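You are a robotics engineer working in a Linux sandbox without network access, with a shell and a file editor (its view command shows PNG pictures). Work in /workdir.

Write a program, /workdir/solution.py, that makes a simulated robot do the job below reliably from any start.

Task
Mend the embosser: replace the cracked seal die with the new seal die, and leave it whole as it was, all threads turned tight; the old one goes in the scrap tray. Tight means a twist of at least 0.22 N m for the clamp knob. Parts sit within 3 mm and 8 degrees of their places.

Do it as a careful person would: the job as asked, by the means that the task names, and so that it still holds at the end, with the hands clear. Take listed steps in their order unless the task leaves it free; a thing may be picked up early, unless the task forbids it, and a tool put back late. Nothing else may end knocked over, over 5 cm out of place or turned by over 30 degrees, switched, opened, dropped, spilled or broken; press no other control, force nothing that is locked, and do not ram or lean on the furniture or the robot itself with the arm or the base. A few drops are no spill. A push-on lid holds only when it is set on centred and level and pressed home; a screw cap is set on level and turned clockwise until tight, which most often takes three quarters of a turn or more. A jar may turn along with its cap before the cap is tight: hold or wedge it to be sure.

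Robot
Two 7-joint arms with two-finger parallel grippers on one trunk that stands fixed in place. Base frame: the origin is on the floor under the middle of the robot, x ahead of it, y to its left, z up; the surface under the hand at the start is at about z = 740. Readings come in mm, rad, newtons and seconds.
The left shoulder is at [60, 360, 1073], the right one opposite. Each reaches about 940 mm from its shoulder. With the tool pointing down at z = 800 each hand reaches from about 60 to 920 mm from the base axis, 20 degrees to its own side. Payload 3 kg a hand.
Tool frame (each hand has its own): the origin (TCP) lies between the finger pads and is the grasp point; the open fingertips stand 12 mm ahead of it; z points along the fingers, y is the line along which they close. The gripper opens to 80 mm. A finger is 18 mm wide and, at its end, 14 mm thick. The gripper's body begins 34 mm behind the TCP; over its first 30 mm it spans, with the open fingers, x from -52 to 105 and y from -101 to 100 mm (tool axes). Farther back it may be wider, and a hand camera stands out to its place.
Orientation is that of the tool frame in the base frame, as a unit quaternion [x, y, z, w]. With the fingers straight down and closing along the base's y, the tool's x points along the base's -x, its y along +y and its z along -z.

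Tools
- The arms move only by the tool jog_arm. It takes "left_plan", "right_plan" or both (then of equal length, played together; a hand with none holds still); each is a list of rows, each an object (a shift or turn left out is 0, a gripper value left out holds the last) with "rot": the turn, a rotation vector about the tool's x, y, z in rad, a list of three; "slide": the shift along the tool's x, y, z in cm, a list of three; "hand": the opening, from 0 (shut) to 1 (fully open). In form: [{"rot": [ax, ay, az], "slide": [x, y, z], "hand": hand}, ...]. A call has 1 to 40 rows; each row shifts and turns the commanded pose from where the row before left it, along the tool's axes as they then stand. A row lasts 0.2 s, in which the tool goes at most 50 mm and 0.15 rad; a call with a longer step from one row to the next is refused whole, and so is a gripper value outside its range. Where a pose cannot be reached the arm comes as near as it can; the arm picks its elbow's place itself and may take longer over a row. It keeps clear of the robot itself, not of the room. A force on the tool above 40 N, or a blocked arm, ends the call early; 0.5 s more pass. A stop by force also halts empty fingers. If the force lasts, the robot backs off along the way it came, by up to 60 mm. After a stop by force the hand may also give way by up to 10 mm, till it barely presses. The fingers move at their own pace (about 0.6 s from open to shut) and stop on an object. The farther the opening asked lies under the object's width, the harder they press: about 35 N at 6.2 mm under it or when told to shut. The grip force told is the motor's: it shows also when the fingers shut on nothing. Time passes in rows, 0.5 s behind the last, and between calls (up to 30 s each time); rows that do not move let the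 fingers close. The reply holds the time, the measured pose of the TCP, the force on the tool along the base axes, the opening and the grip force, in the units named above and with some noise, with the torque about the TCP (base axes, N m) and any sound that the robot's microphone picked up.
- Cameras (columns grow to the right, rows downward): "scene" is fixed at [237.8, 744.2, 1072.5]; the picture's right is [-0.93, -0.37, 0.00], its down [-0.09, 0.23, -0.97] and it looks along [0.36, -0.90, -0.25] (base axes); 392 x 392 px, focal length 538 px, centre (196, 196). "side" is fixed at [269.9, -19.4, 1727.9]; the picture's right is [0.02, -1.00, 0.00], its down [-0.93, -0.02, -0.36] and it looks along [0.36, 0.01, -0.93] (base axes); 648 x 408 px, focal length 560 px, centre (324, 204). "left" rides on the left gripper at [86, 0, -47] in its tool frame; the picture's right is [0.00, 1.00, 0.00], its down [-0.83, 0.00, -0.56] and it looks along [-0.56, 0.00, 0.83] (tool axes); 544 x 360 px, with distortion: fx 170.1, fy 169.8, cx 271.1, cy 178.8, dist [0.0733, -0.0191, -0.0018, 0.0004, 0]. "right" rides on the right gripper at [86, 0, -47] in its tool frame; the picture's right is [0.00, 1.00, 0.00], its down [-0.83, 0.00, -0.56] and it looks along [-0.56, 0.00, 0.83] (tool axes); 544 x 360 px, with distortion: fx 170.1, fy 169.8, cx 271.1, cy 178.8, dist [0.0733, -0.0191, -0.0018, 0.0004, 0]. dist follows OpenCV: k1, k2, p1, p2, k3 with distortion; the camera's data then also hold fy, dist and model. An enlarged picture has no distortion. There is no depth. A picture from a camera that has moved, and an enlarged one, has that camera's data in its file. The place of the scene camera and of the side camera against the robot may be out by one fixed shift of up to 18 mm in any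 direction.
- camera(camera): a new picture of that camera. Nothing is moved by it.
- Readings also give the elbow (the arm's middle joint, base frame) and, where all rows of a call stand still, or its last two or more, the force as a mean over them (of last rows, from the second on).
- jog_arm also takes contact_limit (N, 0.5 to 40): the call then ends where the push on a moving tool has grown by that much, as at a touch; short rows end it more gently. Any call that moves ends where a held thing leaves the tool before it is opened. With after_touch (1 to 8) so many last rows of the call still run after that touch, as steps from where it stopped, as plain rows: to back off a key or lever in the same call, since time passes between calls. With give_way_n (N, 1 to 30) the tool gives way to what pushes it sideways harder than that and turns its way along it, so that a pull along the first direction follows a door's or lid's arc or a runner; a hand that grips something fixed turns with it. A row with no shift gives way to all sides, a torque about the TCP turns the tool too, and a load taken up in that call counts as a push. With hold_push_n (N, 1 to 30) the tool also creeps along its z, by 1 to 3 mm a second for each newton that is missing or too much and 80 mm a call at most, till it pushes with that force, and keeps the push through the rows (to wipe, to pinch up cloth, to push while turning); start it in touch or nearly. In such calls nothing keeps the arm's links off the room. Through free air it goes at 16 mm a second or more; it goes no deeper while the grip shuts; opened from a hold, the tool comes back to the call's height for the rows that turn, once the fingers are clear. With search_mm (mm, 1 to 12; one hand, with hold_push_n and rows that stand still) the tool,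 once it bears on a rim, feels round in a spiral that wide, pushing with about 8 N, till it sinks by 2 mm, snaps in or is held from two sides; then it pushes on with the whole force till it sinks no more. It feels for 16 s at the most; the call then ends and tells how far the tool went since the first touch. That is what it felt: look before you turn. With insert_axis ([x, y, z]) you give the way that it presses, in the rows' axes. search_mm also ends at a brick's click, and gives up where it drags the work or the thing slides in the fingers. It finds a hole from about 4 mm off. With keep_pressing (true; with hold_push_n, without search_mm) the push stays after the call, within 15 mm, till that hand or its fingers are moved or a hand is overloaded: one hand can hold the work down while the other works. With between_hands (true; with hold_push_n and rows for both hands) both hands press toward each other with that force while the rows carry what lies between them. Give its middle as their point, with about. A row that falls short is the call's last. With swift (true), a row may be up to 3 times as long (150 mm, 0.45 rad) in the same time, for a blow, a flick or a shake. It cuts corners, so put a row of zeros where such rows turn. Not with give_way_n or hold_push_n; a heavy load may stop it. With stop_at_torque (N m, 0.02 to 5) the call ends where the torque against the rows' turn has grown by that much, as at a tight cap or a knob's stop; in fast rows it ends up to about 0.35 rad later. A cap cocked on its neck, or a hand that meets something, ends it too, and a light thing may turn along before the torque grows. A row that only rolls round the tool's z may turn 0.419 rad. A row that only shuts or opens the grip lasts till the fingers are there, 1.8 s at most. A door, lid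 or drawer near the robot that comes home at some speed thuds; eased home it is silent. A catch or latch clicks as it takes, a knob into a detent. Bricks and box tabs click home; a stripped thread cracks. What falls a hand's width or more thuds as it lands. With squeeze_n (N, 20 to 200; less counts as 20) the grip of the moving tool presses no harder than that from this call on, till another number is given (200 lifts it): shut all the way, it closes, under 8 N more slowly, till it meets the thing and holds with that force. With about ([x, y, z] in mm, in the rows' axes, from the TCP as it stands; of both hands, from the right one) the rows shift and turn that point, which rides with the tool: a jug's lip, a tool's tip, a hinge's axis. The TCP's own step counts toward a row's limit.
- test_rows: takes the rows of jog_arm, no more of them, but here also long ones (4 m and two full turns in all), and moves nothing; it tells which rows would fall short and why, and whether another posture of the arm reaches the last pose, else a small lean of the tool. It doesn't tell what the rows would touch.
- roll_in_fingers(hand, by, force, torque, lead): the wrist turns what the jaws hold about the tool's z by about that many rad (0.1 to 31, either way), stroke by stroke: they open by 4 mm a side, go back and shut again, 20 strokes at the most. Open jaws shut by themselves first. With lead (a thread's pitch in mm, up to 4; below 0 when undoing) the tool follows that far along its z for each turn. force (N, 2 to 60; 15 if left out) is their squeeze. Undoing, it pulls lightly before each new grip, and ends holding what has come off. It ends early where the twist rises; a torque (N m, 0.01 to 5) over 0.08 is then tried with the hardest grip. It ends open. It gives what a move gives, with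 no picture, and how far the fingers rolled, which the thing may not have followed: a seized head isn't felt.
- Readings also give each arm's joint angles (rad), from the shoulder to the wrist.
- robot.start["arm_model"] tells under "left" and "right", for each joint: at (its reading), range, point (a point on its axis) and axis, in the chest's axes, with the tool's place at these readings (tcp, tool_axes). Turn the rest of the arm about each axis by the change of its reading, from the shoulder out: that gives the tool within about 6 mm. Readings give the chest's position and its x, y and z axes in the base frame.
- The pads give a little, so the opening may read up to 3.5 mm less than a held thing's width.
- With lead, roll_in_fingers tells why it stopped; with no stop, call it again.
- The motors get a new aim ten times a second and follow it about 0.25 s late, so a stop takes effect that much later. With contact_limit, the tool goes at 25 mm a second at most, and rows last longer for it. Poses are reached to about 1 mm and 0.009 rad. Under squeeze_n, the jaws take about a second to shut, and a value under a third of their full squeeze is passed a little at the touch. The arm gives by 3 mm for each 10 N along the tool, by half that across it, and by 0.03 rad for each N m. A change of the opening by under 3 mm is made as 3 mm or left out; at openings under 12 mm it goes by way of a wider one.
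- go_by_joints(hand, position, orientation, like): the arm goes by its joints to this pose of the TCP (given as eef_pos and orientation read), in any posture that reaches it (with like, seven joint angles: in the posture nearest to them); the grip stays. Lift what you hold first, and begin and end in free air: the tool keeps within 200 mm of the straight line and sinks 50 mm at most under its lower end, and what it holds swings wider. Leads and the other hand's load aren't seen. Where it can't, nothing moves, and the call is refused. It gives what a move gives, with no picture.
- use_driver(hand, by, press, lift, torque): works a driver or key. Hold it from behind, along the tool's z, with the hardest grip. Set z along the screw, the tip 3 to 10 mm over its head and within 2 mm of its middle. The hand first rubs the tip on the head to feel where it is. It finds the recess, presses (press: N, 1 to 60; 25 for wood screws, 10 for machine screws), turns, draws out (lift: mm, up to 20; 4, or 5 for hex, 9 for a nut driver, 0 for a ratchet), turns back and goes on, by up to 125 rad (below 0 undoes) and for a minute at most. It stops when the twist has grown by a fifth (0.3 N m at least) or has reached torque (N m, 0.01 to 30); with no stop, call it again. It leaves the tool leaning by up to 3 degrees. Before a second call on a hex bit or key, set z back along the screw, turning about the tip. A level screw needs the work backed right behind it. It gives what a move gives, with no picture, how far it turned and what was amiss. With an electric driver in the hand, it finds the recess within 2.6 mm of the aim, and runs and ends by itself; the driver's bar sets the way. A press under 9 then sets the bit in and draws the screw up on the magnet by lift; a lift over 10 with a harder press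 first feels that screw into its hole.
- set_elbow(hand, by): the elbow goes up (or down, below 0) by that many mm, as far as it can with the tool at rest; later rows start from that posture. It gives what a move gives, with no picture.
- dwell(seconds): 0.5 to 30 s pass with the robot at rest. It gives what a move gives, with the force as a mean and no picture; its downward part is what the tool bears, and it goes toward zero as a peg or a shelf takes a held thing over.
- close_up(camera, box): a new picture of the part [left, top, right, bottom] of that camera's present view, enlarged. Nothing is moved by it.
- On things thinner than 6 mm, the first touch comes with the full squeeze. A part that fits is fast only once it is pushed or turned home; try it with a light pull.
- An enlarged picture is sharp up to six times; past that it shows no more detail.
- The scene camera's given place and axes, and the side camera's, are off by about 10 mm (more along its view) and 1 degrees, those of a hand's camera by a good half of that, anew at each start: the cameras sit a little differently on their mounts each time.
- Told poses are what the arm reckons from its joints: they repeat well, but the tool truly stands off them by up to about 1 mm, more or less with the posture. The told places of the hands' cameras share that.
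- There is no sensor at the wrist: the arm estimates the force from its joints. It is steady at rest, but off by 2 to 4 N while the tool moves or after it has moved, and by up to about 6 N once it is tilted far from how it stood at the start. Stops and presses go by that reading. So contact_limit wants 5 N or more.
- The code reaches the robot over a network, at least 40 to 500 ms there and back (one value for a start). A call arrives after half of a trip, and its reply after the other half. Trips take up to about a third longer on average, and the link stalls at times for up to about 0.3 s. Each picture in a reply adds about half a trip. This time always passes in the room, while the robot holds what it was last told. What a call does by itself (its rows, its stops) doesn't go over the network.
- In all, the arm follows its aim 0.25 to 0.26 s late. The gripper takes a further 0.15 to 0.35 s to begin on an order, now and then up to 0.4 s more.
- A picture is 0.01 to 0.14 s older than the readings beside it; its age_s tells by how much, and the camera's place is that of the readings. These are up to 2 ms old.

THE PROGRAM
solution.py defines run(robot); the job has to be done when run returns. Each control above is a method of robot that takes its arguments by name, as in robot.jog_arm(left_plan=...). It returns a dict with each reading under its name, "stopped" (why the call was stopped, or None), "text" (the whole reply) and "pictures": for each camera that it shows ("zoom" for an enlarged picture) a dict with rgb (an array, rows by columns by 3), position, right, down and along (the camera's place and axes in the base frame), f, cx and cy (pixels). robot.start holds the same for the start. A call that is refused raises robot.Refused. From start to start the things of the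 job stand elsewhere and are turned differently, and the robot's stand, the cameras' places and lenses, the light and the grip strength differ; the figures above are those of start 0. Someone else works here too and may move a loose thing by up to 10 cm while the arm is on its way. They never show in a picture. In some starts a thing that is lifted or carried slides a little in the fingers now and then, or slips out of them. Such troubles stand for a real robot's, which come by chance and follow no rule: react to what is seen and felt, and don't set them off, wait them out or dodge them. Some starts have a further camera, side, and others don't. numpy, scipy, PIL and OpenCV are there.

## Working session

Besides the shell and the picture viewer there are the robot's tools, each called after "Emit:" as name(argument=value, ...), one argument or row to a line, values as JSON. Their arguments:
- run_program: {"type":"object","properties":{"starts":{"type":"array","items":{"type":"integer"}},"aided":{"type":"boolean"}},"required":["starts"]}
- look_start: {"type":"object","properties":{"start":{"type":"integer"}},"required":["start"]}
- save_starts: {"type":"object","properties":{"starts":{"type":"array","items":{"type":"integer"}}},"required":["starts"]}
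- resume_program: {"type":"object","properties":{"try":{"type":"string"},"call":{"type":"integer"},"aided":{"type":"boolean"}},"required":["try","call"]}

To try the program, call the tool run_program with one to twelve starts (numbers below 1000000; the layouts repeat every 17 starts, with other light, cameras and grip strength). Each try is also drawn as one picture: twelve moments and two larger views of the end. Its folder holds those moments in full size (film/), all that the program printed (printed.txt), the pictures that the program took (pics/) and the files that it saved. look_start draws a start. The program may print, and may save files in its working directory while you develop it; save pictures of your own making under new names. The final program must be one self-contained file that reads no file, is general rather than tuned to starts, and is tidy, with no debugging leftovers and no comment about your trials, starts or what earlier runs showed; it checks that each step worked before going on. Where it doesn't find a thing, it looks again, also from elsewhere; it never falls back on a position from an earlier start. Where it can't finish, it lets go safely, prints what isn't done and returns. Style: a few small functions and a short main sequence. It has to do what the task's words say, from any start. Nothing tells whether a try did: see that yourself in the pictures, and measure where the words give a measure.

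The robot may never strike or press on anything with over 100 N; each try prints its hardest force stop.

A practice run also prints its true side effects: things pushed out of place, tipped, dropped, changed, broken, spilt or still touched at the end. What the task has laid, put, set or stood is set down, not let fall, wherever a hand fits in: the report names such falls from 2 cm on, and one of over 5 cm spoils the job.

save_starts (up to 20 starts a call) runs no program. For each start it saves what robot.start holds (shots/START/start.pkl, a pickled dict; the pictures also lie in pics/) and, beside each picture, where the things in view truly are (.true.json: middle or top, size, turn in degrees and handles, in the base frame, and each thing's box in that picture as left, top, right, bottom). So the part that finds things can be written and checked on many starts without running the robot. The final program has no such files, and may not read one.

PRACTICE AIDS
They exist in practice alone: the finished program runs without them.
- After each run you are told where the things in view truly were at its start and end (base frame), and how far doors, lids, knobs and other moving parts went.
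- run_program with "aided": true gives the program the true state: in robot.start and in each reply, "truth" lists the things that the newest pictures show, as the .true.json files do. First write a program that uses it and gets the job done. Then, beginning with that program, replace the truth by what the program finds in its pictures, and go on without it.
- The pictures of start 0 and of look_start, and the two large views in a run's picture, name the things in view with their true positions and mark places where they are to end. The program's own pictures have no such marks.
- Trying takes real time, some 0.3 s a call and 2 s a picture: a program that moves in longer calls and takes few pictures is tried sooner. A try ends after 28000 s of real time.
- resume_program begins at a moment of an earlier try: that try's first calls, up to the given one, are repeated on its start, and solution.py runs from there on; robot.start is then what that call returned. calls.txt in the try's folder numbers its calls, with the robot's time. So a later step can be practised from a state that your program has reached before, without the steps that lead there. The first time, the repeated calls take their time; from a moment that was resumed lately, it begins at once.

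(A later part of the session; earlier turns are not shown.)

```bash
cd /workdir && sed -n 1,520p solution.py
```

```text
"""Mend the embosser: knob off, head off, cracked die to the tray, new die in, head on, knob tight.

Things are found with the hand cameras by fitting their outlines. Lengths are in mm, angles in rad,
and poses are 4 x 4 matrices in the base frame.
"""
from collections import namedtuple
from contextlib import suppress
from functools import cache
from itertools import product

import cv2
import numpy as np
from numpy.linalg import inv, norm
from scipy.ndimage import map_coordinates
from scipy.spatial import ConvexHull
from scipy.spatial.transform import Rotation

TABLE_Z = 740.0
SIDE = {"left": 1, "right": -1}
DOWN = np.diag([-1.0, 1.0, -1.0, 1.0])
QUARTER = np.pi / 2
THREAD_PITCH, THREAD_LENGTH, TIGHT_TORQUE = 1.25, 7.0, 0.35
TRIES = 12


class Mishap(Exception):
    """A step did not work; it may be tried again."""


class Failure(Exception):
    """A step cannot be done."""


# ---------------------------------------------------------------- poses

def rigid(shift, turn):
    pose = np.eye(4)
    pose[:3, :3], pose[:3, 3] = turn.as_matrix(), shift
    return pose


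def frame(x=0.0, y=0.0, z=0.0, yaw=0.0, tilt=0.0, roll=0.0):
    return rigid([x, y, z], Rotation.from_euler("ZYX", [yaw, tilt, roll]))


def screw(six):
    return rigid(six[:3], Rotation.from_rotvec(six[3:]))


def apply(pose, points):
    return points @ pose[:3, :3].T + pose[:3, 3]


def raised(pose, by):
    pose = pose.copy()
    pose[2, 3] += by
    return pose


def wrap(angle):
    return (angle + np.pi) % (2 * np.pi) - np.pi


def heading(pose):
    return np.arctan2(-pose[0, 1], pose[1, 1])


def lean(pose):
    """The angle between the pose's z axis and straight up."""
    return np.arccos(np.clip(pose[2, 2], -1, 1))


def apart(a, b):
    """Distance and angle between two poses."""
    return norm(a[:3, 3] - b[:3, 3]), Rotation.from_matrix(a[:3, :3].T @ b[:3, :3]).magnitude()


def turns(count):
    return np.arange(count) * 2 * np.pi / count


# ---------------------------------------------------------------- shapes: lists of (corners of a convex solid, colour)

TABLE, RED, BRASS, BRONZE, BLACK, GREY, STEEL, FACE = range(8)


def disc(radius, x=0.0, y=0.0, corners=24):
    angles = turns(corners) + np.pi / corners
    return np.c_[x + radius * np.cos(angles), y + radius * np.sin(angles)]


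def oblong(half_x, half_y, x=0.0, cut=0.0):
    return np.array([[x + i * (half_x - a), j * (half_y - cut + a)] for i, j, a in product((-1, 1), (-1, 1), (0, cut))])


def prism(outline, *heights):
    return np.vstack([np.c_[outline, np.full(len(outline), z)] for z in heights])


def chamfered(outline, height, by):
    inner = outline - by * np.sign(outline - outline.mean(0))
    return np.r_[prism(outline, by, height - by), prism(inner, 0, height)]


def placed(shape, pose):
    return [(apply(pose, corners), colour) for corners, colour in shape]


def corners_of(shape):
    return np.vstack([corners for corners, _ in shape])


def middle(points):
    return (points.min(0) + points.max(0)) / 2


def along(polygon, sides, step):
    """Evenly spaced points on a closed polygon whose sides have these lengths, and the side of each."""
    way = np.r_[0, np.cumsum(sides)]
    steps = np.arange(step / 2, way[-1], step)
    points = [np.interp(steps, way, np.r_[axis, axis[0]]) for axis in polygon.T]
    return np.array(points).T, np.searchsorted(way, steps) - 1


def rims(shape):
    """Points along the level edges of an upright shape."""
    points = []
    for corners, _ in shape:
        for z in np.unique(corners[:, 2]):
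            level = corners[corners[:, 2] == z]
            level = level[ConvexHull(level[:, :2]).vertices]
            points.append(along(level, norm(np.roll(level, -1, 0) - level, axis=1), 8)[0])
    return np.vstack(points)


def hovering(points, solids):
    """How far the lowest of the points is above the table or the solids under it."""
    floor = np.full(len(points), TABLE_Z)
    for corners, _ in solids:
        sides = ConvexHull(corners[:, :2]).equations
        over = (points[:, :2] @ sides[:, :2].T + sides[:, 2] < 0).all(1)
        floor[over] = np.maximum(floor[over], corners[:, 2].max())
    return (points[:, 2] - floor).min()


DIE, DIE_HEIGHT, ENGRAVED_RING = np.maximum(disc(20.7, corners=48), [-15.8, -np.inf]), 15.2, 14.3
DOME = np.vstack([prism(disc(17.9 * np.cos(a), -40), 71.8 + 9.2 * np.sin(a)) for a in np.linspace(-1.4, 1.4, 11)])
# The first solid of each shape is the one that is looked for in a wide view.
SHAPES = {
    "base": [(chamfered(oblong(76.8, 41.4, -2.6, 2.4), 19.6, 2.4), RED),
             (prism(oblong(11.8, 63.7), 0, 3.7), RED),
             (prism(disc(5.3, 0, 54), 6.9), STEEL), (prism(disc(5.3, 0, -54), 6.9), STEEL),
             (prism(disc(28.7, -40), 25.3), STEEL),
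             (prism(disc(22.6, 40), 20, 40), RED),
             (prism(oblong(8.05, 8.05, 40), 40, 64, 85.5), STEEL), (prism(disc(4.1, 40), 87, 103), STEEL)],
    "head": [(DOME, BLACK),
             (prism(disc(20.1, -40), 0, 9), BRASS),
             (prism(oblong(24, 13.6), 22.2, 47.1), RED),
             (chamfered(oblong(17.6, 17.6, 40, 1.8), 49.2, 1.8), RED),
             (prism(oblong(8.05, 8.05, 40), 49.3), BLACK),
             (prism(disc(17.6, -40), 17.7, 51), RED)],
    "knob": [(np.vstack([prism(disc(radius, corners=8), z)
                         for radius, z in ((12.3, 6), (18.7, 9.3), (18.7, 22.6), (17.4, 23.8))]), BLACK),
             (prism(disc(12.3, corners=8), 0, 6), BLACK)],
    "old die": [(prism(DIE, 5.2, DIE_HEIGHT), BRONZE), (prism(DIE, 0, 5.2), BRONZE)],
    "new die": [(prism(DIE, 5.2, DIE_HEIGHT - 0.1), BRASS), (prism(DIE, 0, 5.2), BRASS),
                (prism(DIE, DIE_HEIGHT), FACE)],
    "tray": [(prism(oblong(50.1, 65.1, cut=6.5), 0, 26.6), GREY)],
}
RIMS = {name: rims(shape) for name, shape in SHAPES.items()}
HOME = {"old die": frame(-40, 0, 20), "new die": frame(-40, 0, 20), "head": frame(0, 0, 40),
        "knob": frame(40, 0, 90, np.pi / 8)}

# The ways in which a part can lie, as (quarter turns from upright, attitude).
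UPRIGHT, UPSIDE_DOWN = (0, frame()), (2, frame(tilt=np.pi))
ON_EDGE = [(1, frame(tilt=-QUARTER)), (1.2, frame(tilt=QUARTER))]
RESTS = {"old die": [UPRIGHT, *ON_EDGE], "new die": [UPRIGHT, *ON_EDGE, UPSIDE_DOWN],
         "knob": [UPRIGHT, *ON_EDGE, (1.4, frame(tilt=1.0)), UPSIDE_DOWN],
         "head": [UPRIGHT, (1, frame(roll=QUARTER)), (1, frame(roll=-QUARTER))]}

# The fingers close on a centre, with the TCP that far back from it. A part's first grip is the one for fitting it.
Grip = namedtuple("Grip", "width centre back yaws roll", defaults=[None, 0, (), 0])
DIE_GRIPS = [Grip(41, (0, 0, 7.6), 11.4, [yaw for yaw in turns(24) if abs(np.cos(yaw)) > 0.7]),
             Grip(41, (0, 0, 7.6), 13.5, [0, np.pi]), Grip(36.5, (2.5, 0, 7.6), 11.4, [-QUARTER, QUARTER])]
GRIPS = {"old die": DIE_GRIPS, "new die": DIE_GRIPS,
         "knob": [Grip(35, (0, 0, 16), 3, turns(8)), Grip(35, (0, 0, 16), 10.5, turns(8))],
         "head": [Grip(28, (6, 0, 35), 7, [np.pi]), Grip(28, (6, 0, 35), 9, [0]),
                  Grip(25, (4, 0, 34.6), 3, [0, np.pi], QUARTER)]}
DOME_GRIP = Grip(36, (-40, 0, 71.8), 4, [-QUARTER, QUARTER])


def standing(name, attitude, z=TABLE_Z):
    """The pose that has the thing's middle over the origin and its lowest point at this height."""
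    points = apply(attitude, RIMS[name])
    return frame(*-middle(points)[:2], z - points[:, 2].min()) @ attitude


# ---------------------------------------------------------------- seeing

# For each colour: the mix of tones that drops across its edge.
EDGE_WEIGHTS = np.array([[0, 0, 0], [1, 0, 0], [0, 1, 0], [0, 1, 0],
                         [0, 0, -0.6], [1.2, -1.2, 0], [-1, 0, 0], [0, 0, 0.6]])
# How well a drawn colour (row) agrees with a seen one (column).
ALIKE = np.float32([[1, 0, 0, 0, 0.3, 0], [0, 1, 0, 0.5, 0, 0], [0, 0, 1, 0.3, 0, 0], [0, 0.3, 0, 1, 0.5, 0],
                    [0, 0, 0, 0, 1, 0.8], [0, 0, 0, 0, 0.7, 1], [0, 0, 0, 0, 0.5, 1], [0, 0, 1, 0.3, 0, 0]])


class View:
    """A hand camera's picture as tones (red, yellow, light), its geometry, and the screen of other solids in it."""

    def __init__(self, picture, mount, screen=()):
        rgb, f, self.screen = picture["rgb"], picture["f"], list(screen)
        self.f, self.centre, self.mount = f, np.array([picture["cx"], picture["cy"]]) - 0.5, mount
        self.told = rigid(picture["position"], Rotation.from_matrix(
            np.array([picture["right"], picture["down"], picture["along"]]).T))
        if "dist" in picture:
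            lens = np.array([[f, 0, picture["cx"]], [0, picture["fy"], picture["cy"]], [0, 0, 1]])
            plain = np.array([[f, 0, picture["cx"]], [0, f, picture["cy"]], [0, 0, 1]])
            maps = cv2.initUndistortRectifyMap(lens, np.array(picture["dist"], float), None, plain,
                                               rgb.shape[1::-1], cv2.CV_32FC1)
            rgb = cv2.remap(rgb, *maps, cv2.INTER_LINEAR, borderMode=cv2.BORDER_REPLICATE)
        r, g, b = np.moveaxis(cv2.GaussianBlur(rgb.astype(np.float32), (0, 0), 1.0) + 8, 2, 0)
        self.tones = np.log([r / g, g / b, r + g + b])
        self.size = np.array(rgb.shape[1::-1])

    def camera(self):
        return self.told @ screw(self.mount)

    def depth(self, points):
        return apply(inv(self.camera()), points)[..., 2]

    def pixels(self, points):
        seen = apply(inv(self.camera()), points)
        return seen[..., :2] / np.maximum(seen[..., 2:], 5) * self.f + self.centre

    def ground(self, pixel, z):
        """The point at height z that is seen at this pixel."""
        camera = self.camera()
        ray = camera[:3, :3] @ np.r_[(pixel - self.centre) / self.f, 1]
        return camera[:3, 3] + ray * (z - camera[2, 3]) / min(ray[2], -1e-3)

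    def sample(self, pixels):
        return np.array([map_coordinates(tone, pixels.T[::-1], order=1, mode="nearest").T for tone in self.tones])

    def colours(self):
        """Each pixel's colour, judged against the green table; for wide pictures."""
        green = self.tones[1] - self.tones[0]
        table = (green > 0.15) & (green < 0.55) & (self.tones[0] < 0.03)
        red, yellow, light = self.tones - np.median(self.tones[:, table], axis=1)[:, None, None]
        gleam = (light > 0.3) & (yellow > -0.08) & (red > 0.06)
        rules = {BRASS: (yellow > 0.22) & (yellow > red + 0.05) | gleam,
                 BRONZE: (yellow > 0.15) & (red > 0.25),
                 RED: red > np.where(light > -0.1, 0.25, 0.42),
                 BLACK: light < np.where(red - yellow > 0.04, -0.6, -1.3),
                 GREY: red - yellow > 0.16}
        return np.select(list(rules.values()), list(rules), TABLE)


def paint(view, shape, corner=(0, 0), size=None):
    """Draw the solids from the lowest up: an image of their indices, with -1 for the background."""
    canvas = np.full((view.size if size is None else size)[::-1], -1, np.int16)
    for index in np.argsort([corners[:, 2].max() for corners, _ in shape], kind="stable"):
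        hull = cv2.convexHull(np.round((view.pixels(shape[index][0]) - corner) * 16).astype(np.int32))
        cv2.fillConvexPoly(canvas, hull, int(index), shift=4)
    return canvas


def match(view, agreement, shape, window):
    """Slide the drawn shape, with a band of background round it, over the window: best agreement and pixel shift."""
    pixels = view.pixels(corners_of(shape))
    band = int(np.clip(np.ptp(pixels, axis=0).min() / 6, 3, 10))
    corner = np.floor(pixels.min(0)).astype(int) - band - 1
    size = np.ceil(pixels.max(0)).astype(int) + band + 2 - corner
    if size.max() > 500:
        return 0.0, np.zeros(2)
    drawn = np.array([colour for _, colour in shape] + [TABLE])[paint(view, shape, corner, size)]
    body = drawn != TABLE
    rim = cv2.dilate(body.astype(np.uint8), cv2.getStructuringElement(cv2.MORPH_ELLIPSE, (2 * band + 1,) * 2)) > body
    weight = 0.6 * body / max(body.sum(), 1) + 0.4 * rim / max(rim.sum(), 1)
    shift = np.float32([[1, 0, window - corner[0]], [0, 1, window - corner[1]]])
    score = sum(cv2.matchTemplate(cv2.warpAffine(agreement[colour], shift, tuple(size + 2 * window)),
                                  np.float32(weight * (drawn == colour)), cv2.TM_CCORR) for colour in np.unique(drawn))
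    _, best, _, where = cv2.minMaxLoc(score)
    return best, np.array(where) - window


def recognise(view, shape, rests, allowed, others):
    """Try the shape in each resting pose on each new blob of its first colour: (agreement, pose), the best first."""
    colours, (anchor, colour), found = view.colours(), shape[0], []
    known = np.array([solid[1] for solid in view.screen + others] + [TABLE])[paint(view, view.screen + others)]
    agreement = ALIKE[:, colours]
    agreement[:, (known != TABLE) & (ALIKE[known, colours] > 0.6)] *= 0.4
    agreement[TABLE, known != TABLE] = 1 - agreement[colour, known != TABLE] ** 4
    _, _, stats, centres = cv2.connectedComponentsWithStats(np.uint8(agreement[colour] > 0.75))
    for (stat, pixel), rest in product([blob for blob in zip(stats[1:], centres[1:]) if blob[0][4] > 15], rests):
        centre = apply(rest, middle(anchor))
        place = view.ground(pixel, centre[2])
        pose = frame(*(place - centre)) @ rest
        full = np.prod(np.ptp(anchor[:, :2], axis=0) * view.f / view.depth(place))
        if 0.15 * full < stat[4] < 5 * full and allowed(pose):
            for window in (int(stat[2:4].max() / 3) + 3, 3):
                score, shift = match(view, agreement, placed(shape, pose), window)
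                place = view.ground(view.pixels(place) + shift, place[2])
                pose = frame(*(place - centre)) @ rest
            found.append((score, pose))
    return sorted((guess for guess in found if allowed(guess[1])), key=lambda guess: -guess[0])


def outline(view, shape):
    """Points where the shape's solids meet another colour in the view, with outward normals and colours."""
    solids = shape + view.screen
    canvas, found = paint(view, solids), []
    colours = np.array([colour for _, colour in solids] + [TABLE])
    tops = np.array([corners[:, 2].max() for corners, _ in solids] + [-np.inf])
    for index, (corners, colour) in enumerate(shape):
        hull = corners[cv2.convexHull(np.float32(view.pixels(corners)), returnPoints=False)[:, 0]]
        sides = view.pixels(np.roll(hull, -1, 0)) - view.pixels(hull)
        points, side = along(hull, norm(sides, axis=1), 5)
        normals = sides[side, ::-1] * [1, -1]
        normals /= norm(normals, axis=1, keepdims=True)
        pixels = view.pixels(points)
        inner, outer = (canvas[tuple(np.clip(np.round(pixels + d * normals), 0, view.size - 1).astype(int).T[::-1])]
                        for d in (-3, 3))
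        keep = ((pixels > 6) & (pixels < view.size - 7)).all(1) & (inner == index)
        keep &= (colours[outer] != colour) & (tops[outer] <= tops[index])
        kinds = np.where((colour == FACE) & (colours[outer] != BRASS), BRASS, colour)
        found.append((points[keep], normals[keep], kinds[keep]))
    return [np.concatenate(column) for column in zip(*found)]


def edges(view, shape, reach):
    """For each outline point the strongest edge of its colour within reach: points, normals, pixels, seen."""
    points, normals, colours = outline(view, shape)
    span = np.ceil(reach * view.f / view.depth(corners_of(shape).mean(0)).clip(40)) + 2
    across = np.arange(-span, span + 0.1, 0.5)
    lines = view.pixels(points)[:, None] + across[:, None] * normals[:, None]
    profile = np.einsum("cnk,nc->nk", view.sample(lines), EDGE_WEIGHTS[colours])
    drop = (profile[:, :-4] - profile[:, 4:]) * (1 - 0.5 * (across[2:-2] / span) ** 2)
    best = drop.argmax(1)
    return points, normals, lines[np.arange(len(points)), best + 2], drop.max(1) > 0.06


def fit(views, shape, pose, spread, reaches=(6, 5, 4, 3, 2, 1.5, 1.2), mount=None):
    """Pull the shape's outline onto the edges: the share of the outline that is then seen, and the pose.

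    spread tells how freely the shape may shift and turn along the base's axes. With mount, the views'
    camera mount is corrected as well.
    """
    spread = np.r_[spread, [] if mount is None else [5, 5, 8, 0.01, 0.01, 0.01]]
    pivot = frame(*apply(pose, middle(corners_of(shape))))

    def moved(x):
        if mount is not None:
            mount[:] = (x * spread)[6:]
        return pivot @ screw((x * spread)[:6]) @ inv(pivot) @ pose

    def misses(x):
        now = moved(x)
        return np.concatenate([((view.pixels(apply(now, points)) - pixels) * normals).sum(1)[seen]
                               * view.depth(now[:3, 3]).clip(60) / view.f
                               for view, points, normals, pixels, seen in marks])

    x = np.zeros(len(spread))
    for reach in reaches:
        now, marks = moved(x), []
        for view in views:
            points, *rest = edges(view, placed(shape, now), reach)
            marks.append((view, apply(inv(now), points), *rest))
        miss = misses(x)
        slopes = np.array([misses(x + 1e-3 * step) - miss for step in np.eye(len(x))]).T * 1e3
        step = np.zeros_like(x)
        for _ in range(6):
            weighted = slopes.T / (1 + ((miss + slopes @ step) * 4 / reach) ** 2)
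            step = -np.linalg.solve(weighted @ slopes + np.eye(len(x)), weighted @ miss + x)
        x = x + step
    return np.sum(abs(misses(x)) < 0.8) / max(sum(len(mark[1]) for mark in marks), 40), moved(x)


def best_fit(views, shape, guesses, *options):
    return max((fit(views, shape, guess, *options) for guess in guesses), key=lambda found: found[0])


def engraving(views, die):
    """How clearly the seal's dark ring shows on the top of a die at this pose: over 0 if it does, 0 if out of view."""
    rings = apply(die, np.array([prism(disc(ENGRAVED_RING + off), DIE_HEIGHT) for off in np.arange(-2, 2.1, 0.25)]))
    sights = [(view, apply(inv(die), view.camera()[:3, 3])) for view in views]
    lights = [view.sample(view.pixels(rings))[2] for view, eye in sights if eye[2] > 0.35 * norm(eye)]
    return max((np.median(np.median(light, axis=0) - light.min(0)) - 0.07 for light in lights), default=0)


# ---------------------------------------------------------------- moving

MAP_X, MAP_Y = np.meshgrid(np.arange(200, 1100, 10.0), np.arange(-700, 700, 10.0), indexing="ij")
MAP = np.dstack([MAP_X, MAP_Y, np.full_like(MAP_X, TABLE_Z)])
WRIST_RANGE = 2.72
Hold = namedtuple("Hold", "name grip inside")


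def tool_pose(readings, hand):
    return rigid(readings[hand + "_eef_pos"], Rotation.from_quat(readings[hand + "_orientation"]))


def shoulder(hand):
    return np.array([60.0, 360.0 * SIDE[hand], 1073.0])


def twist(hand, pose):
    """How far the last wrist joint would stand from the middle of its range."""
    x, y, _ = pose[:3, 3] - shoulder(hand)
    return wrap(heading(pose) - np.arctan2(y, x) + 0.865 * SIDE[hand])


def strain(hand, pose):
    """0 for an easy pose, more for a slanted one or near the arm's limits, infinite beyond them."""
    back = shoulder(hand) - pose[:3, 3] + 207 * pose[:3, 2]
    depth = back @ pose[:3, 2]
    stretch = np.hypot(depth, norm(back - depth * pose[:3, 2]) - 88)
    slant = np.pi - lean(pose)
    turned = abs(twist(hand, pose)) + slant
    if not 380 < stretch < 714 or turned > WRIST_RANGE:
        return np.inf
    return max(0, stretch - 670) / 12 + max(0, turned - 2.2) * 3 + 6 * slant


def gripper(opening):
    """Boxes (low corner, high corner) round the fingers, body, wrist and camera, in the tool frame."""
    return np.array([[[-10, -opening / 2 - 15, -8], [10, -opening / 2, 12]],
                     [[-10, opening / 2, -8], [10, opening / 2 + 15, 12]],
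                     [[-11, -opening / 2 - 27, -34], [11, -opening / 2, -8]],
                     [[-11, opening / 2, -34], [11, opening / 2 + 27, -8]],
                     [[-22, -103, -60], [22, 103, -34]],
                     [[-31, -105, -108], [31, 105, -60]],
                     [[-53, -18, -108], [108, 18, -42]],
                     [[-45, -105, -165], [45, 105, -108]],
                     [[-110, -110, -330], [110, 110, -165]]])


def bottom(pose, boxes):
    """The height of the lowest corner of the boxes that ride with this pose."""
    return pose[2, 3] + (boxes * pose[2, :3]).min(1).sum(1).min()


def gap(pose, boxes, points):
    """The least distance from the points to the boxes that ride with this pose."""
    local = apply(inv(pose), points[norm(points[:, :2] - (pose[:2, 3] - 170 * pose[:2, 2]), axis=1) < 260])[:, None]
    outside = np.maximum(0, np.maximum(boxes[:, 0] - local, local - boxes[:, 1]))
    return np.sqrt((outside ** 2).sum(2).min(initial=1e4))


def between(start, goal, turn, step):
    """Poses along the straight way, on which the heading changes by this turn."""
    tip = Rotation.from_matrix((inv(start) @ frame(yaw=-turn) @ goal)[:3, :3]).as_rotvec()
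    shift = goal[:3, 3] - start[:3, 3]
    count = int(max(norm(shift) / step, (abs(turn) + norm(tip)) / 0.14)) + 1
    return [rigid(start[:3, 3] + t * shift, Rotation.from_rotvec([0, 0, t * turn])
                  * Rotation.from_matrix(start[:3, :3]) * Rotation.from_rotvec(t * tip))
            for t in np.linspace(0, 1, count + 1)]


class Cell:
    """The robot, with one hand at work at a time, and what it has learnt about the table."""

    def __init__(self, robot):
        self.robot, self.readings = robot, dict(robot.start)
        self.hand, self.held = None, None
        self.mounts = {hand: np.zeros(6) for hand in SIDE}
        self.base, self.bases = None, {}
        self.fitted, self.loose, self.fallen = {"old die", "head", "knob"}, {}, set()
        self.bare = np.zeros(MAP_X.shape, bool)
        self.setbacks, self.chance, self.beyond = 0, np.random.default_rng(0), []

    def call(self, control, **arguments):
        """Use one of the robot's controls, and notice if the held thing is gone after it."""
        try:
            reply = getattr(self.robot, control)(**arguments)
        except self.robot.Refused as refusal:
            raise Mishap(f"the robot refused a call: {refusal}") from refusal
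        self.readings.update(reply)
        if self.held and (self.opening() < self.held.grip.width - 7 or "left the tool" in (reply.get("stopped") or "")):
            name, pose, self.held = self.held.name, self.tool() @ self.held.inside, None
            self.lose(name, raised(pose, -max(0, hovering(apply(pose, RIMS[name]), self.solids()))))
            raise Mishap(f"the {name} slipped out of the fingers")
        return reply

    def jog(self, rows, **options):
        return self.call("jog_arm", **{self.hand + "_plan": rows}, **options)

    def tool(self):
        return tool_pose(self.readings, self.hand)

    def opening(self):
        return self.readings[self.hand + "_opening"]

    def wound(self):
        """The twist of the tool's present pose, counted the way round that the wrist has really gone."""
        joint = SIDE[self.hand] * (self.readings[self.hand + "_joint angles"][6] + np.pi / 4)
        return joint + wrap(twist(self.hand, self.tool()) - joint)

    def whim(self):
        """A random cost after setbacks, so that a failed choice is not simply repeated."""
        return self.chance.random() * min(max(self.setbacks - 1, 0), 3)

    def balked(self, hand, pose):
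        """Whether this arm has fallen short of a pose like this one."""
        return any(arm == hand and np.less(apart(goal, pose), (150, 0.3)).all() for arm, goal in self.beyond)

    def pose(self, name):
        if name == "base":
            return self.base
        return self.base @ HOME[name] if name in self.fitted else self.loose[name]

    def lose(self, name, pose):
        """Note that the thing is somewhere near this pose and may lie any way up."""
        self.loose[name] = pose
        self.fitted.discard(name)
        self.fallen.add(name)

    def points(self, name):
        return apply(self.pose(name), RIMS[name])
```

```bash
cd /workdir && sed -n 520,860p solution.py
```

```text
    def known(self, without=None):
        names = list(self.loose) + (["base", *sorted(self.fitted)] if self.base is not None else [])
        return [name for name in names if name != without]

    def solids(self, without=None):
        """The solids of the known things but for the tray, which hides and bears little."""
        return [solid for name in self.known(without) if name != "tray"
                for solid in placed(SHAPES[name], self.pose(name))]

    def assembly(self):
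        return SHAPES["base"] + [solid for name in sorted(self.fitted) for solid in placed(SHAPES[name], HOME[name])]

    def obstacles(self, without=None):
        """Points on the known things, and on a steep slope that rises over all that was never seen as bare table."""
        height = np.minimum(21 * cv2.distanceTransform(np.uint8(~self.bare), cv2.DIST_L2, 3), 300)
        slope = (height > 25) & (height < 300)
        return np.vstack([MAP[slope] + height[slope, None] * [0, 0, 1], *map(self.points, self.known(without))])

    def way(self, start, goal, step):
        """Poses along the straight way from about here, turning the way round that the wrist allows."""
        turn, end = wrap(heading(goal) - heading(start)), twist(self.hand, goal)
        if abs(end) < WRIST_RANGE:
            turn -= 2 * np.pi * np.round((self.wound() + turn - end) / (2 * np.pi))
        return between(start, goal, turn, step)

    def follow(self, goal, step, **options):
        """Send the rows of the straight way to the goal; True where a force ended them."""
        path = self.way(self.tool(), goal, step)
        steps = [inv(a) @ b for a, b in zip(path, path[1:])]
        rows = [{"slide": (s[:3, 3] / 10).tolist(), "rot": Rotation.from_matrix(s[:3, :3]).as_rotvec().tolist()}
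                for s in steps]
        return any("force" in (self.jog(rows[first:first + 40], **options)["stopped"] or "")
                   for first in range(0, len(rows), 40))

    def move(self, goal, step=40):
        """Go straight to the goal through free air."""
        for _ in range(2):
            if self.follow(goal, step):
                raise Mishap("the arm met something on its way")
            distance, angle = apart(self.tool(), goal)
            if distance < 6 and angle < 0.08:
                return
            self.call("set_elbow", hand=self.hand, by=300)
        self.beyond.append((self.hand, goal))
        raise Mishap("the arm stopped short of its goal")

    def feel(self, goal, force):
        """Go slowly toward the goal till something is touched: how far above the goal that was."""
        self.follow(goal, 3, contact_limit=force)
        return self.tool()[2, 3] - goal[2, 3]

    def rise(self, height):
        """Go straight up to this height over the table, or as near as the arm comes."""
        if self.tool()[2, 3] < TABLE_Z + height - 5:
            self.follow(raised(self.tool(), TABLE_Z + height - self.tool()[2, 3]), 20)

    def travel(self, goal):
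        """Go up, across at the lowest height that clears everything, and down."""
        start, boxes, points = self.tool(), gripper(self.opening()), self.obstacles()
        stops = [goal]
        if self.held:
            load = apply(self.held.inside, RIMS[self.held.name])
            boxes = np.r_[boxes, [[load.min(0), load.max(0)]]]
        if apart(start, goal)[1] > 0.1 or norm((start - goal)[:2, 3]) > 5:
            for z in np.arange(TABLE_Z + 70, TABLE_Z + 400, 10):
                ends = [raised(pose, max(0, z - pose[2, 3])) for pose in (start, goal)]
                if all(min(bottom(pose, boxes) - TABLE_Z, gap(pose, boxes, points)) > 14
                       for pose in self.way(*ends, 10)):
                    break
            stops = [end for end, own in zip(ends, (start, goal)) if end[2, 3] > own[2, 3] + 1] + stops
        for stop in stops:
            self.move(stop, 25 if self.held else 40)

    def grip(self, opening):
        self.jog([{"hand": min(opening / 80, 1.0)}])

    def stand_back(self):
        self.rise(230)
        self.move(frame(560, 500 * SIDE[self.hand], TABLE_Z + 240) @ DOWN)

    def look(self, points=None, screen=()):
        """A wide view, whose bare table goes on the map, or an enlarged view of these points."""
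        mount = self.mounts[self.hand]
        fingers = [(np.array(list(product(*box.T))), BLACK) for box in gripper(self.opening())[:4]]
        screen = placed(fingers, self.tool()) + list(screen)
        if points is None:
            view = View(self.call("camera", camera=self.hand)["pictures"][self.hand], mount, screen)
            table = cv2.erode(np.uint8(view.colours() == TABLE), np.ones((3, 3)), borderValue=0)
            table[int(0.8 * len(table)):] = 0
            self.bare |= cv2.remap(table, np.float32(view.pixels(MAP)), None, cv2.INTER_NEAREST) > 0
            return view
        wide = self.wide_view()
        pixels = wide.pixels(points)
        half = np.clip((np.ptp(pixels, axis=0) / wide.size).max() * 0.5 + 0.04, 0.12, 0.5) * wide.size
        centre = np.clip(middle(pixels), half, wide.size - half)
        box = np.round(np.r_[centre - half, centre + half]).astype(int).tolist()
        return View(self.call("close_up", camera=self.hand, box=box)["pictures"]["zoom"], mount, screen)

    def wide_view(self):
        """The geometry of the hand's camera as it now stands, without a new picture."""
        start = self.robot.start
        view = View(start["pictures"][self.hand], self.mounts[self.hand])
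        view.told = self.tool() @ inv(tool_pose(start, self.hand)) @ view.told
        return view


# ---------------------------------------------------------------- finding

FLAT = [6, 6, 0.01, 1e-4, 1e-4, 0.3]
NEARBY = [2, 2, 2, 0.02, 0.02, 0.1]
ANY_WAY = [8, 8, 8, 0.2, 0.2, 0.3]
LOOKOUTS = [(600, 100, 0), (540, 220, 0.3), (640, 250, -1.2), (600, -80, 0.6)]


def could_lie(cell, points, others):
    """Whether a thing with these points would be amid bare table, and neither in the air nor inside another."""
    row, column = np.maximum((middle(points) - MAP[0, 0])[:2] // 10 - 5, 0).astype(int)
    return (cell.bare[row:row + 11, column:column + 11].sum() > 45
            and hovering(points, others) < 12 and hovering(middle(points)[None], others) > 0)


def spot(cell, view, name, near=(620, 0), within=480, least=0.7):
    """Recognise a thing in a wide view and note its rough pose: its likely poses, none if it is not there."""
    fallen, others = name in cell.fallen, [] if name == "base" else cell.solids(without=name)
    attitudes = [attitude for _, attitude in (RESTS[name] if fallen else [UPRIGHT])]
    yaws = turns(5 if name == "knob" and not fallen else 12 if "die" in name else 24)
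    rests = [frame(yaw=yaw) @ standing(name, attitude, TABLE_Z + z)
             for attitude, yaw, z in product(attitudes, yaws, (0, 22, 42, 64, 92) if fallen else (0,))]

    def allowed(pose):
        if not 300 < pose[0, 3] < 960 or norm(pose[:2, 3] - near) > within:
            return False
        return not fallen or could_lie(cell, apply(pose, RIMS[name]), others)

    tray = placed(SHAPES["tray"], cell.loose["tray"]) if "tray" in cell.known(without=name) else []
    found = recognise(view, cell.assembly() if name == "base" else SHAPES[name], rests, allowed, others + tray)
    if not found or found[0][0] < least:
        return []
    pose = found[0][1]
    if name == "base":
        cell.base = pose
    else:
        cell.loose[name] = pose
    cell.bare |= (abs(MAP - middle(cell.points(name))) < np.ptp(cell.points(name), axis=0) / 2 + 25)[..., :2].all(2)
    here = [guess for _, guess in found if norm(apply(guess, middle(RIMS[name])) - middle(cell.points(name))) < 40]
    return [guess for attitude in attitudes for guess in [g for g in here if g[2, :3] @ attitude[2, :3] > 0.99][:7]]


def survey(cell, names):
    """Look with both hands' cameras from where they stand, and search for what they do not show."""
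    missing = set(names)
    for hand in SIDE:
        cell.hand = hand
        view = cell.look()
        missing -= {name for name in names if name in missing and spot(cell, view, name)}
    for name in sorted(missing):
        search(cell, name)


def search(cell, name):
    """Look over the table from one place after another till the thing is seen clearly, or else at all."""
    hands = [cell.hand] if cell.held else sorted(SIDE, key=lambda hand: hand != cell.hand)
    for least, hand, (x, y, yaw) in product((0.8, 0.7), hands, LOOKOUTS):
        use(cell, hand)
        cell.rise(280)
        cell.move(frame(x, y * SIDE[hand], TABLE_Z + 290, yaw * SIDE[hand], 0.15) @ DOWN)
        if spot(cell, cell.look(), name, least=least):
            return
    raise Failure(f"the {name} could not be found")


def use(cell, hand):
    """Make this the working hand, with its elbow up and the other hand out of its way."""
    cell.hand = "left" if hand == "right" else "right"
    if abs(cell.tool()[1, 3]) < 450:
        cell.stand_back()
    cell.hand, cell.base = hand, cell.bases.get(hand, cell.base)
    if abs(cell.readings[hand + "_joint angles"][2]) > 0.9:
        cell.call("set_elbow", hand=hand, by=300)


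def visit(cell, target, yaw, aside=60):
    """Go to a clear pose, turned about like this, that holds the camera over the target or that far short of it."""
    points, boxes, options = cell.obstacles(), gripper(80), []
    for turn, height, back, way in product(turns(12), (100, 140, 180), (30, 60, 90, 120), (0, 50, 100, 150)):
        cost = abs(wrap(turn)) * 1.5 + height / 60 + abs(back - aside) / 25 + way / 20 + cell.whim()
        home = shoulder(cell.hand)[:2] - target[:2]
        pose = frame(*(target[:2] + way * home / norm(home)), target[2] + height, yaw + turn) @ frame(86 - back) @ DOWN
        options.append((cost + strain(cell.hand, pose), pose))
    for cost, pose in sorted(options, key=lambda option: option[0]):
        if cost < np.inf and gap(pose, boxes, points) > (60 if cell.held or cell.fallen else 25):
            return cell.travel(pose)
    raise Mishap("there is no place to look from")


def calibrate(cell):
    """See the embosser from several sides, to learn both its pose and how this hand's camera sits."""
    views, side, rough = [], -SIDE[cell.hand], cell.base
    for yaw, aside in ((-1.0 * side, 30), (0, 90), (1.4 * side, 60), (2.9 * side, 120)):
        visit(cell, cell.base[:3, 3] + [0, 0, 60], yaw, aside)
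        if not views:
            wide = cell.look()
            if not cell.bases and spot(cell, wide, "base", rough[:2, 3], 80) and not cell.setbacks:
                cell.base = frame(*cell.base[:3, 3], heading(rough))
        views.append(cell.look(apply(cell.base, corners_of(cell.assembly()))))
    for shift in [(0, 0), *disc(14, corners=6)]:
        seen, base = fit(views, cell.assembly(), frame(*shift) @ cell.base, [8, 8, 0.01, 1e-4, 1e-4, 0.1],
                         (30, 27, 24, 20, 16, 14, 12, 10, 8, 6, 4, 2, 1.5, 1.5), cell.mounts[cell.hand])
        if seen > 0.6:
            break
    else:
        cell.mounts[cell.hand][:] = 0
        raise Mishap("the embosser's outline does not fit the pictures")
    cell.base = cell.bases[cell.hand] = base
    for name in ("new die", "tray"):
        if name in cell.loose and name not in cell.fallen:
            spot(cell, wide, name, cell.loose[name][:2, 3], 50)


def work_with(cell, hand):
    use(cell, hand)
    if hand not in cell.bases:
        calibrate(cell)


def measure(cell, name, yaws=(0,)):
    """Fit a loose thing in an enlarged view from where the hand stands; False if it is not where it was."""
    pose = cell.loose[name]
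    load = placed(SHAPES[cell.held.name], cell.tool() @ cell.held.inside) if cell.held else []
    guesses = [pose @ frame(yaw=yaw) for yaw in yaws]
    seen, found = best_fit([cell.look(cell.points(name), load)], SHAPES[name], guesses, FLAT)
    if seen > 0.45:
        cell.loose[name] = found
    return seen > 0.45


def examine(cell, name, guesses):
    """Find out from three sides how a fallen thing lies; False if none of the guesses fits."""
    points, others, views = cell.points(name), cell.solids(without=name), []
    for yaw in (-2.1, 0, 2.1) if cell.wound() < 0 else (2.1, 0, -2.1):
        visit(cell, middle(points), heading(cell.tool()) - cell.wound() + yaw, 120)
        views.append(cell.look(points, others))
    fits = [fit(views, SHAPES[name], guess, ANY_WAY, (12, 9, 7, 5, 4, 3, 2, 1.5, 1.2)) for guess in guesses]
    scores = [seen - 0.03 * min(abs(hovering(apply(pose, RIMS[name]), others)), 5) for seen, pose in fits]
    if max(scores) < 0.52:
        return False
    pose = fits[np.argmax(scores)][1]
    if name == "new die":
        pose = max((pose, pose @ frame(z=DIE_HEIGHT, roll=np.pi)), key=lambda die: engraving(views, die))
    cell.loose[name] = pose
    cell.fallen.discard(name)
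    return True


def locate(cell, name):
    """Measure a loose thing from right above it, following it if it has been moved."""
    for attempt in range(4):
        before = cell.points(name)
        if name in RESTS and (attempt > 1 or lean(cell.loose[name]) > 0.1 or before[:, 2].min() > TABLE_Z + 8):
            cell.fallen.add(name)
        fallen = name in cell.fallen
        awkward = {hand: abs(norm((middle(before) - shoulder(hand))[:2]) - 600) for hand in SIDE}
        if fallen and not cell.held and awkward[cell.hand] > 190:
            work_with(cell, min(SIDE, key=awkward.get))
        visit(cell, np.r_[middle(before)[:2], before[:, 2].max() + 50 * fallen], heading(cell.tool()))
        guesses = spot(cell, cell.look(), name, middle(before)[:2], 400 if fallen else 200)
        if guesses and attempt % 2 == 0 and norm(middle(cell.points(name)) - middle(before)) > 40:
            continue
        yaws = turns(8) if "die" in name else (-0.15, 0, 0.15)
        if guesses and (examine(cell, name, guesses) if fallen else measure(cell, name, yaws)):
            return
        if fallen or not guesses:
            hand = cell.hand
            with suppress(Failure if attempt < 2 else ()):
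                search(cell, name)
            use(cell, hand)
    raise Mishap(f"the {name} could not be measured")


def inspect_load(cell):
    """Measure how the held thing now sits in the fingers; a shift to the side takes a clear fit to be believed."""
    name, pose = cell.held.name, cell.tool() @ cell.held.inside
    guesses = [raised(pose, z) @ frame(yaw=yaw)
               for z, yaw in product((0, -3.5, 3.5, -7, -10.5), (0, -0.15, 0.15) if "die" in name else (0,))]
    seen, found = best_fit([cell.look(apply(pose, RIMS[name]))], SHAPES[name], guesses, [2, 2, 2, 0.015, 0.015, 0.1])
    if seen > (0.5 if norm((found - pose)[:2, 3]) < 2.8 else 0.9):
        cell.held = cell.held._replace(inside=inv(cell.tool()) @ found)


def seated(cell, name):
    """Look whether a part of the embosser sits in its place."""
    pose = cell.pose(name)
    guesses = [pose @ frame(z=z, yaw=yaw) for z, yaw in product((0, 5), (0, -0.26, 0.26) if name == "knob" else (0,))]
    seen, found = best_fit([cell.look(cell.points(name), cell.solids(without=name))], SHAPES[name], guesses, NEARBY)
    distance, angle = apart(pose, found)
    return seen > 0.45 and (distance < 5 if name == "knob" else distance < 3 and angle < 0.14)


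def in_tray(cell, name):
    """Look whether the thing lies in the tray."""
    for thing in (name, "tray"):
        if thing in cell.fallen or not measure(cell, thing):
            locate(cell, thing)
    inside = apply(inv(cell.loose["tray"]), cell.points(name))
    return (abs(inside[:, :2]) < RIMS["tray"][:, :2].max(0)).all() and inside[:, 2].min() < 9


# ---------------------------------------------------------------- planning

LAST_RESORT = 100


@cache
def grasps(name):
    """(cost, grip, tool pose in the thing's frame) for all slants at which the open gripper clears the thing."""
    found = []
    for rank, grip in enumerate(GRIPS[name]):
        for yaw, tilt in product(grip.yaws, turns(48)):
            grasp = frame(*grip.centre, roll=grip.roll) @ frame(yaw=yaw, tilt=tilt) @ frame(z=grip.back) @ DOWN
            if gap(grasp, gripper(grip.width + 10), RIMS[name]) > 0.5:
                found.append((2 * rank + (1.5 * abs(wrap(2 * yaw)) if "die" in name else 0), grip, grasp))
    return found


def pinches(name, pose):
    """Like grasps, but from straight above however the thing lies: the last resort where it is hemmed in."""
    points, found = apply(pose, RIMS[name]), []
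    for yaw in turns(24):
        tool = frame(*middle(points)[:2], max(middle(points)[2], points[:, 2].min() + 13.5), yaw) @ DOWN
        width = 2 * abs(apply(inv(tool), points)[:, 1]).max()
        if width < 60 and gap(tool, gripper(width + 10), points) > 0.5:
            found.append((LAST_RESORT, Grip(width), inv(pose) @ tool))
    return found


def effort(hand, pose, grip, points, floor):
    """The cost of having the fingers at this pose, over this floor: the arm's strain and the want of room."""
    boxes = gripper(grip.width + 10)
    if pose[2, 2] > -0.55 or bottom(pose, boxes) < floor + 1 or strain(hand, pose) == np.inf:
        return np.inf
```

```bash
cd /workdir && sed -n 860,1140p solution.py
```

```text
        return np.inf
    points = points[points[:, 2] > bottom(pose, boxes) + 2]
    room = gap(pose, boxes, points)
    if room < 3 or gap(pose, gripper(grip.width - 6)[:4], points) < 2:
        return np.inf
    return strain(hand, pose) + max(0, 25 - room) / 4


def plan(cell, name, where, hands, least):
    """The cheapest (hand, grip, tool pose on the thing, goal) that takes the thing there for less than least."""
    points = cell.obstacles(without=name)
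    if cell.held:
        picks = [(0, cell.hand, cell.held.grip, inv(cell.held.inside))]
    else:
        pose, floor = cell.pose(name), cell.points(name)[:, 2].min()
        picks = [(cost + effort(hand, pose @ grasp, grip, points, floor) + 0.5 * (hand != cell.hand) + cell.whim()
                  + LAST_RESORT * cell.balked(hand, pose @ grasp), hand, grip, grasp)
                 for hand, (cost, grip, grasp) in product(hands, grasps(name) + pinches(name, pose))]
    if where == "embosser" or name in cell.fitted:
        picks = [pick for pick in picks if pick[2] is GRIPS[name][0] and lean(pick[3]) > np.pi - 0.08]
    goals = [(cost, goal, apply(goal, RIMS[name])[:, 2].min())
             for cost, goal in sorted(targets(cell, name, where), key=lambda goal: goal[0])]
    best = None
    for pick_cost, hand, grip, grasp in sorted(picks, key=lambda pick: pick[0]):
        for goal_cost, goal, floor in goals:
            if pick_cost + goal_cost >= least:
                break
            cost = pick_cost + goal_cost + effort(hand, goal @ grasp, grip, points, floor)
            if cost < least:
                least, best = cost, (hand, grip, grasp, goal)
    return best


def resting_places(cell, name):
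    """Roomy places on the table, with costs that favour those within both hands' easy reach, and standing upright."""
    points, places = cell.obstacles(without=name)[::2, :2], []
    now = cell.tool() @ cell.held.inside if cell.held else cell.pose(name)
    roomy, nearest = (75, 440) if lean(now) < 0.5 else (180, 500)
    for place in MAP[::3, ::3][cell.bare[::3, ::3]]:
        reach = np.array([norm((place - shoulder(hand))[:2]) for hand in SIDE])
        room = norm(points - place[:2], axis=1).min() - RIMS[name][:, 0].max()
        if room > 35 and place[0] > 420 and reach.min() > nearest and reach.max() < 900:
            cost = (norm((place - now[:3, 3])[:2]) / 200 + max(0, roomy - room) / 10 + cell.whim()
                    + np.maximum(0, abs(reach - 630) - 110).sum() / 30)
            places.append((cost, frame(*place[:2], 0, heading(cell.base))))
    liked = 2 * cell.whim()
    rests = [(30 * rank + 20 * abs(tilt) + abs(wrap(yaw - liked)), standing(name, frame(yaw=yaw, tilt=tilt) @ attitude))
             for (rank, attitude), tilt, yaw in product(RESTS[name], (0, -0.26, 0.26), turns(8))]
    return [(cost + extra, place @ rest) for (cost, place), (extra, rest)
            in product(sorted(places, key=lambda place: place[0])[:40], rests)]


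def targets(cell, name, where):
    """(cost, pose) for each way in which the thing may end on the table, in the tray or in the embosser."""
    if where == "table":
        return resting_places(cell, name)
    if where == "tray":
        return [(np.hypot(x, y) / 12, cell.loose["tray"] @ frame(x, y, 4, yaw))
                for x, y, yaw in product((-14, 0, 14), (-24, -12, 0, 12, 24), turns(12))]
    if name == "knob":
        return [(0, cell.base @ HOME[name] @ frame(z=THREAD_LENGTH, yaw=yaw)) for yaw in turns(16)]
    return [(0, cell.base @ HOME[name])]


def route(cell, name, where, hands):
    """Plan to take the thing there in one go or, failing that, to a better place or attitude on the table."""
    for place, limit in ((where, LAST_RESORT), ("table", np.inf)):
        best = plan(cell, name, place, hands, limit)
        if best:
            return place, *best
    raise Mishap(f"the {name} cannot be reached")


# ---------------------------------------------------------------- handling

def seize(cell, name, grip, grasp):
    """Look at the thing once more from just above, go down round it and shut the fingers."""
    cell.grip(grip.width + 11)
    cell.travel(cell.pose(name) @ grasp @ frame(z=-60 if name == "head" else -35))
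    if name in cell.loose and not measure(cell, name):
        raise Mishap(f"the {name} has been moved")
    pose = cell.pose(name)
    cell.move(pose @ grasp @ frame(z=-22), 15)
    if cell.feel(pose @ grasp, 7) > 3:
        raise Mishap(f"the fingers met something over the {name}")
    if name == "knob" and apart(pose, cell.base @ HOME[name])[0] < 12:
        unscrew(cell)
        pose = cell.tool() @ inv(grasp)
    cell.grip(0)
    if grip.centre is None:
        grip = Grip(max(cell.opening(), 15))
    if abs(cell.opening() - grip.width) > 4:
        raise Mishap(f"the fingers did not close on the {name}")
    cell.held = Hold(name, grip, inv(cell.tool()) @ pose)
    cell.fitted.discard(name)
    cell.fallen.discard(name)
    cell.loose.pop(name, None)


def roll_up(cell):
    """Stand the head up from its side by leading its dome over its lower edge; False where there is no room."""
    lying, points = cell.loose["head"], cell.obstacles(without="head")
    way, options = -np.sign(lying[2, 1]), []
    edge = frame(y=19 * way)
    poses = [lying @ edge @ frame(roll=way * angle) @ inv(edge) for angle in np.linspace(0, lean(lying), 9)]
    domes = [apply(pose, np.array(DOME_GRIP.centre)) for pose in poses]
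    for hand, yaw in product(SIDE, DOME_GRIP.yaws):
        yaw += np.arctan2(lying[1, 0], lying[0, 0])
        tools = [frame(*dome, yaw) @ frame(z=DOME_GRIP.back) @ DOWN for dome in domes]
        cost = max(effort(hand, tool, DOME_GRIP, points, TABLE_Z) for tool in tools) + (hand != cell.hand)
        options.append((cost, hand, tools))
    cost, hand, tools = min(options, key=lambda option: option[0])
    if cost == np.inf or gap(poses[-1], np.array([[RIMS["head"].min(0), RIMS["head"].max(0)]]), points) < 15:
        return False
    work_with(cell, hand)
    seize(cell, "head", DOME_GRIP, inv(lying) @ tools[0])
    shift = cell.tool() - tools[0]
    for tool, pose in zip(tools[1:], poses[1:]):
        cell.held = cell.held._replace(inside=inv(tool) @ pose)
        cell.move(raised(frame(*shift[:2, 3]) @ tool, 1.5), 4)
    let_go(cell, cell.tool() @ cell.held.inside)
    cell.move(raised(cell.tool(), 60), 15)
    cell.lose("head", cell.pose("head"))
    return True


def pick(cell, name, where):
    """Take the thing up with the hand and the grip that suit where it is to go."""
    located = name in cell.fallen or lean(cell.pose(name)) > 0.1
    if located:
        locate(cell, name)
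    if name == "head" and abs(cell.pose(name)[2, 1]) > 0.95 and roll_up(cell):
        locate(cell, name)
    work_with(cell, route(cell, name, where, SIDE)[1])
    if where == "tray":
        locate(cell, "tray")
    if name in cell.loose and not located:
        locate(cell, name)
    seize(cell, name, *route(cell, name, where, [cell.hand])[2:4])
    pose = cell.tool() @ cell.held.inside
    on_post = name == "head" and norm((pose - cell.base)[:2, 3]) < 10
    cell.move(raised(cell.tool(), cell.base[2, 3] + 115 - pose[2, 3] if on_post else 20), 6)


def let_go(cell, pose):
    """Open the fingers from the held thing, which stays at this pose."""
    held, cell.held = cell.held, None
    cell.loose[held.name] = pose
    cell.grip(held.grip.width + 11)


def unscrew(cell):
    """Turn the knob off its stud, squeezing harder if it takes long; the fingers end holding it.

    A loose knob may be caught on the thread's very end, so it is first turned in a little.
    """
    if "knob" in cell.loose:
        cell.call("roll_in_fingers", hand=cell.hand, by=2, lead=THREAD_PITCH, force=15)
    cell.lose("knob", cell.pose("knob"))
    for force in (30, 30, 30, 30, 45, 60, 60):
        reply = cell.call("roll_in_fingers", hand=cell.hand, by=-31, lead=-THREAD_PITCH, force=force)
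        if "come off" in (reply["stopped"] or ""):
            return
        if cell.opening() < 25:
            break
    raise Mishap("the knob did not come off")


def tighten(cell, knob):
    """Centre the open fingers on the knob and turn it down till the wrist feels the torque."""
    grip, drawn_in = GRIPS["knob"][0], 0.0
    cell.move(frame(*apply(knob, np.array(grip.centre)) + [0, 0, grip.back], heading(cell.tool())) @ DOWN, 3)
    for _ in range(4):
        reply = cell.call("roll_in_fingers", hand=cell.hand, by=31, lead=THREAD_PITCH, force=15, torque=TIGHT_TORQUE)
        drawn_in += reply["fingers rolled"] / (2 * np.pi) * THREAD_PITCH
        if "rose to the torque" in (reply["stopped"] or ""):
            if drawn_in < THREAD_LENGTH - 1.5:
                raise Mishap("the knob jammed before it was down")
            return
    raise Mishap("the knob did not get tight")


def sink(cell, name, goal):
    """Lower the held part into its fit, feeling for the opening where it lands on a rim."""
    for _ in range(4):
        if cell.feel(raised(cell.tool(), goal[2, 3] - 3 - cell.tool()[2, 3]), 5) < 5.5:
            return
        cell.jog([{}] * 5, hold_push_n={"head": 2, "knob": 5}.get(name, 8), search_mm=3)
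    raise Mishap(f"the {name} did not go into its place")


def set_down(cell, name, place, grasp, goal):
    """Carry the held thing over its goal, see how it hangs, lower it till it bears and let go."""
    rim = {"head": 64, "knob": 7}.get(name, 6) if place == "embosser" else 24 if place == "tray" else 0
    cell.travel(raised(goal @ grasp, rim + 20))
    if place == "tray":
        before = cell.loose["tray"]
        if not measure(cell, "tray") or apart(before, cell.loose["tray"])[0] > 6:
            locate(cell, "tray")
            raise Mishap("the tray has been moved")
    inspect_load(cell)
    tool = goal @ inv(cell.held.inside)
    cell.move(raised(tool, rim + 6), 8)
    if place == "embosser":
        sink(cell, name, tool)
    elif cell.feel(raised(tool, -0.5), 6) > 6:
        cell.bare &= norm(MAP[..., :2] - goal[:2, 3], axis=2) > 25
        raise Mishap(f"the {name} met something on the way down")
    let_go(cell, frame(*(cell.tool() @ cell.held.inside - goal)[:2, 3]) @ goal)


def put(cell, name, where):
    """Set the held thing down and look at it; True if it is now where it was meant to go."""
    place, _, _, grasp, goal = route(cell, name, where, [cell.hand])
    set_down(cell, name, place, grasp, goal)
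    if place == "embosser":
        pose = cell.loose.pop(name)
        cell.fitted.add(name)
        if name == "knob":
            tighten(cell, pose)
    cell.move(raised(cell.tool(), 60), 15)
    if lean(goal) > 0.1 or lean(cell.tool()) < np.pi - 0.5:
        cell.lose(name, cell.pose(name))
        if place == "table":
            return False
    if not {"embosser": seated, "tray": in_tray, "table": measure}[place](cell, name):
        cell.lose(name, cell.pose(name))
        raise Mishap(f"the {name} is not where it was put")
    return place == where


def bring(cell, name, where):
    """Take a part to the table, the tray or its place in the embosser, by way of the table where need be."""
    troubled = False
    for attempt in range(TRIES):
        cell.setbacks = attempt
        try:
            if troubled and not cell.held:
                cell.grip(max(cell.opening(), GRIPS[name][0].width + 11))
                cell.rise(160)
                if where == "tray" and attempt > 3 and name in cell.loose and in_tray(cell, name):
                    return
            regrip = cell.held and attempt % 2 == 0
            if not cell.held:
                pick(cell, name, where)
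            troubled = False
            if put(cell, name, "table" if regrip else where) and (where == "table" or not regrip):
                return
        except Mishap as mishap:
            print("Trying again:", mishap)
            troubled = True
    raise Failure(f"the {name} could not be brought to the {where}")


def withdraw(cell):
    """Set down what is still held and take the hand clear."""
    with suppress(Mishap, Failure):
        if cell.held:
            put(cell, cell.held.name, "table")
    with suppress(Mishap):
        if cell.held:
            cell.feel(raised(cell.tool(), TABLE_Z + 13 - cell.tool()[2, 3]), 6)
            let_go(cell, cell.tool() @ cell.held.inside)
        cell.stand_back()


STEPS = [("knob", "table"), ("head", "table"), ("old die", "tray"),
         ("new die", "embosser"), ("head", "embosser"), ("knob", "embosser")]


def run(robot):
    cell, steps = Cell(robot), list(STEPS)
    try:
        survey(cell, ["base", "tray", "new die"])
        while steps:
            bring(cell, *steps[0])
            steps.pop(0)
        print("The embosser is mended.")
    except (Mishap, Failure) as trouble:
        print(f"Stopped: {trouble}. Not done:", ", ".join(f"{name} to the {where}" for name, where in steps))
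    withdraw(cell)
```

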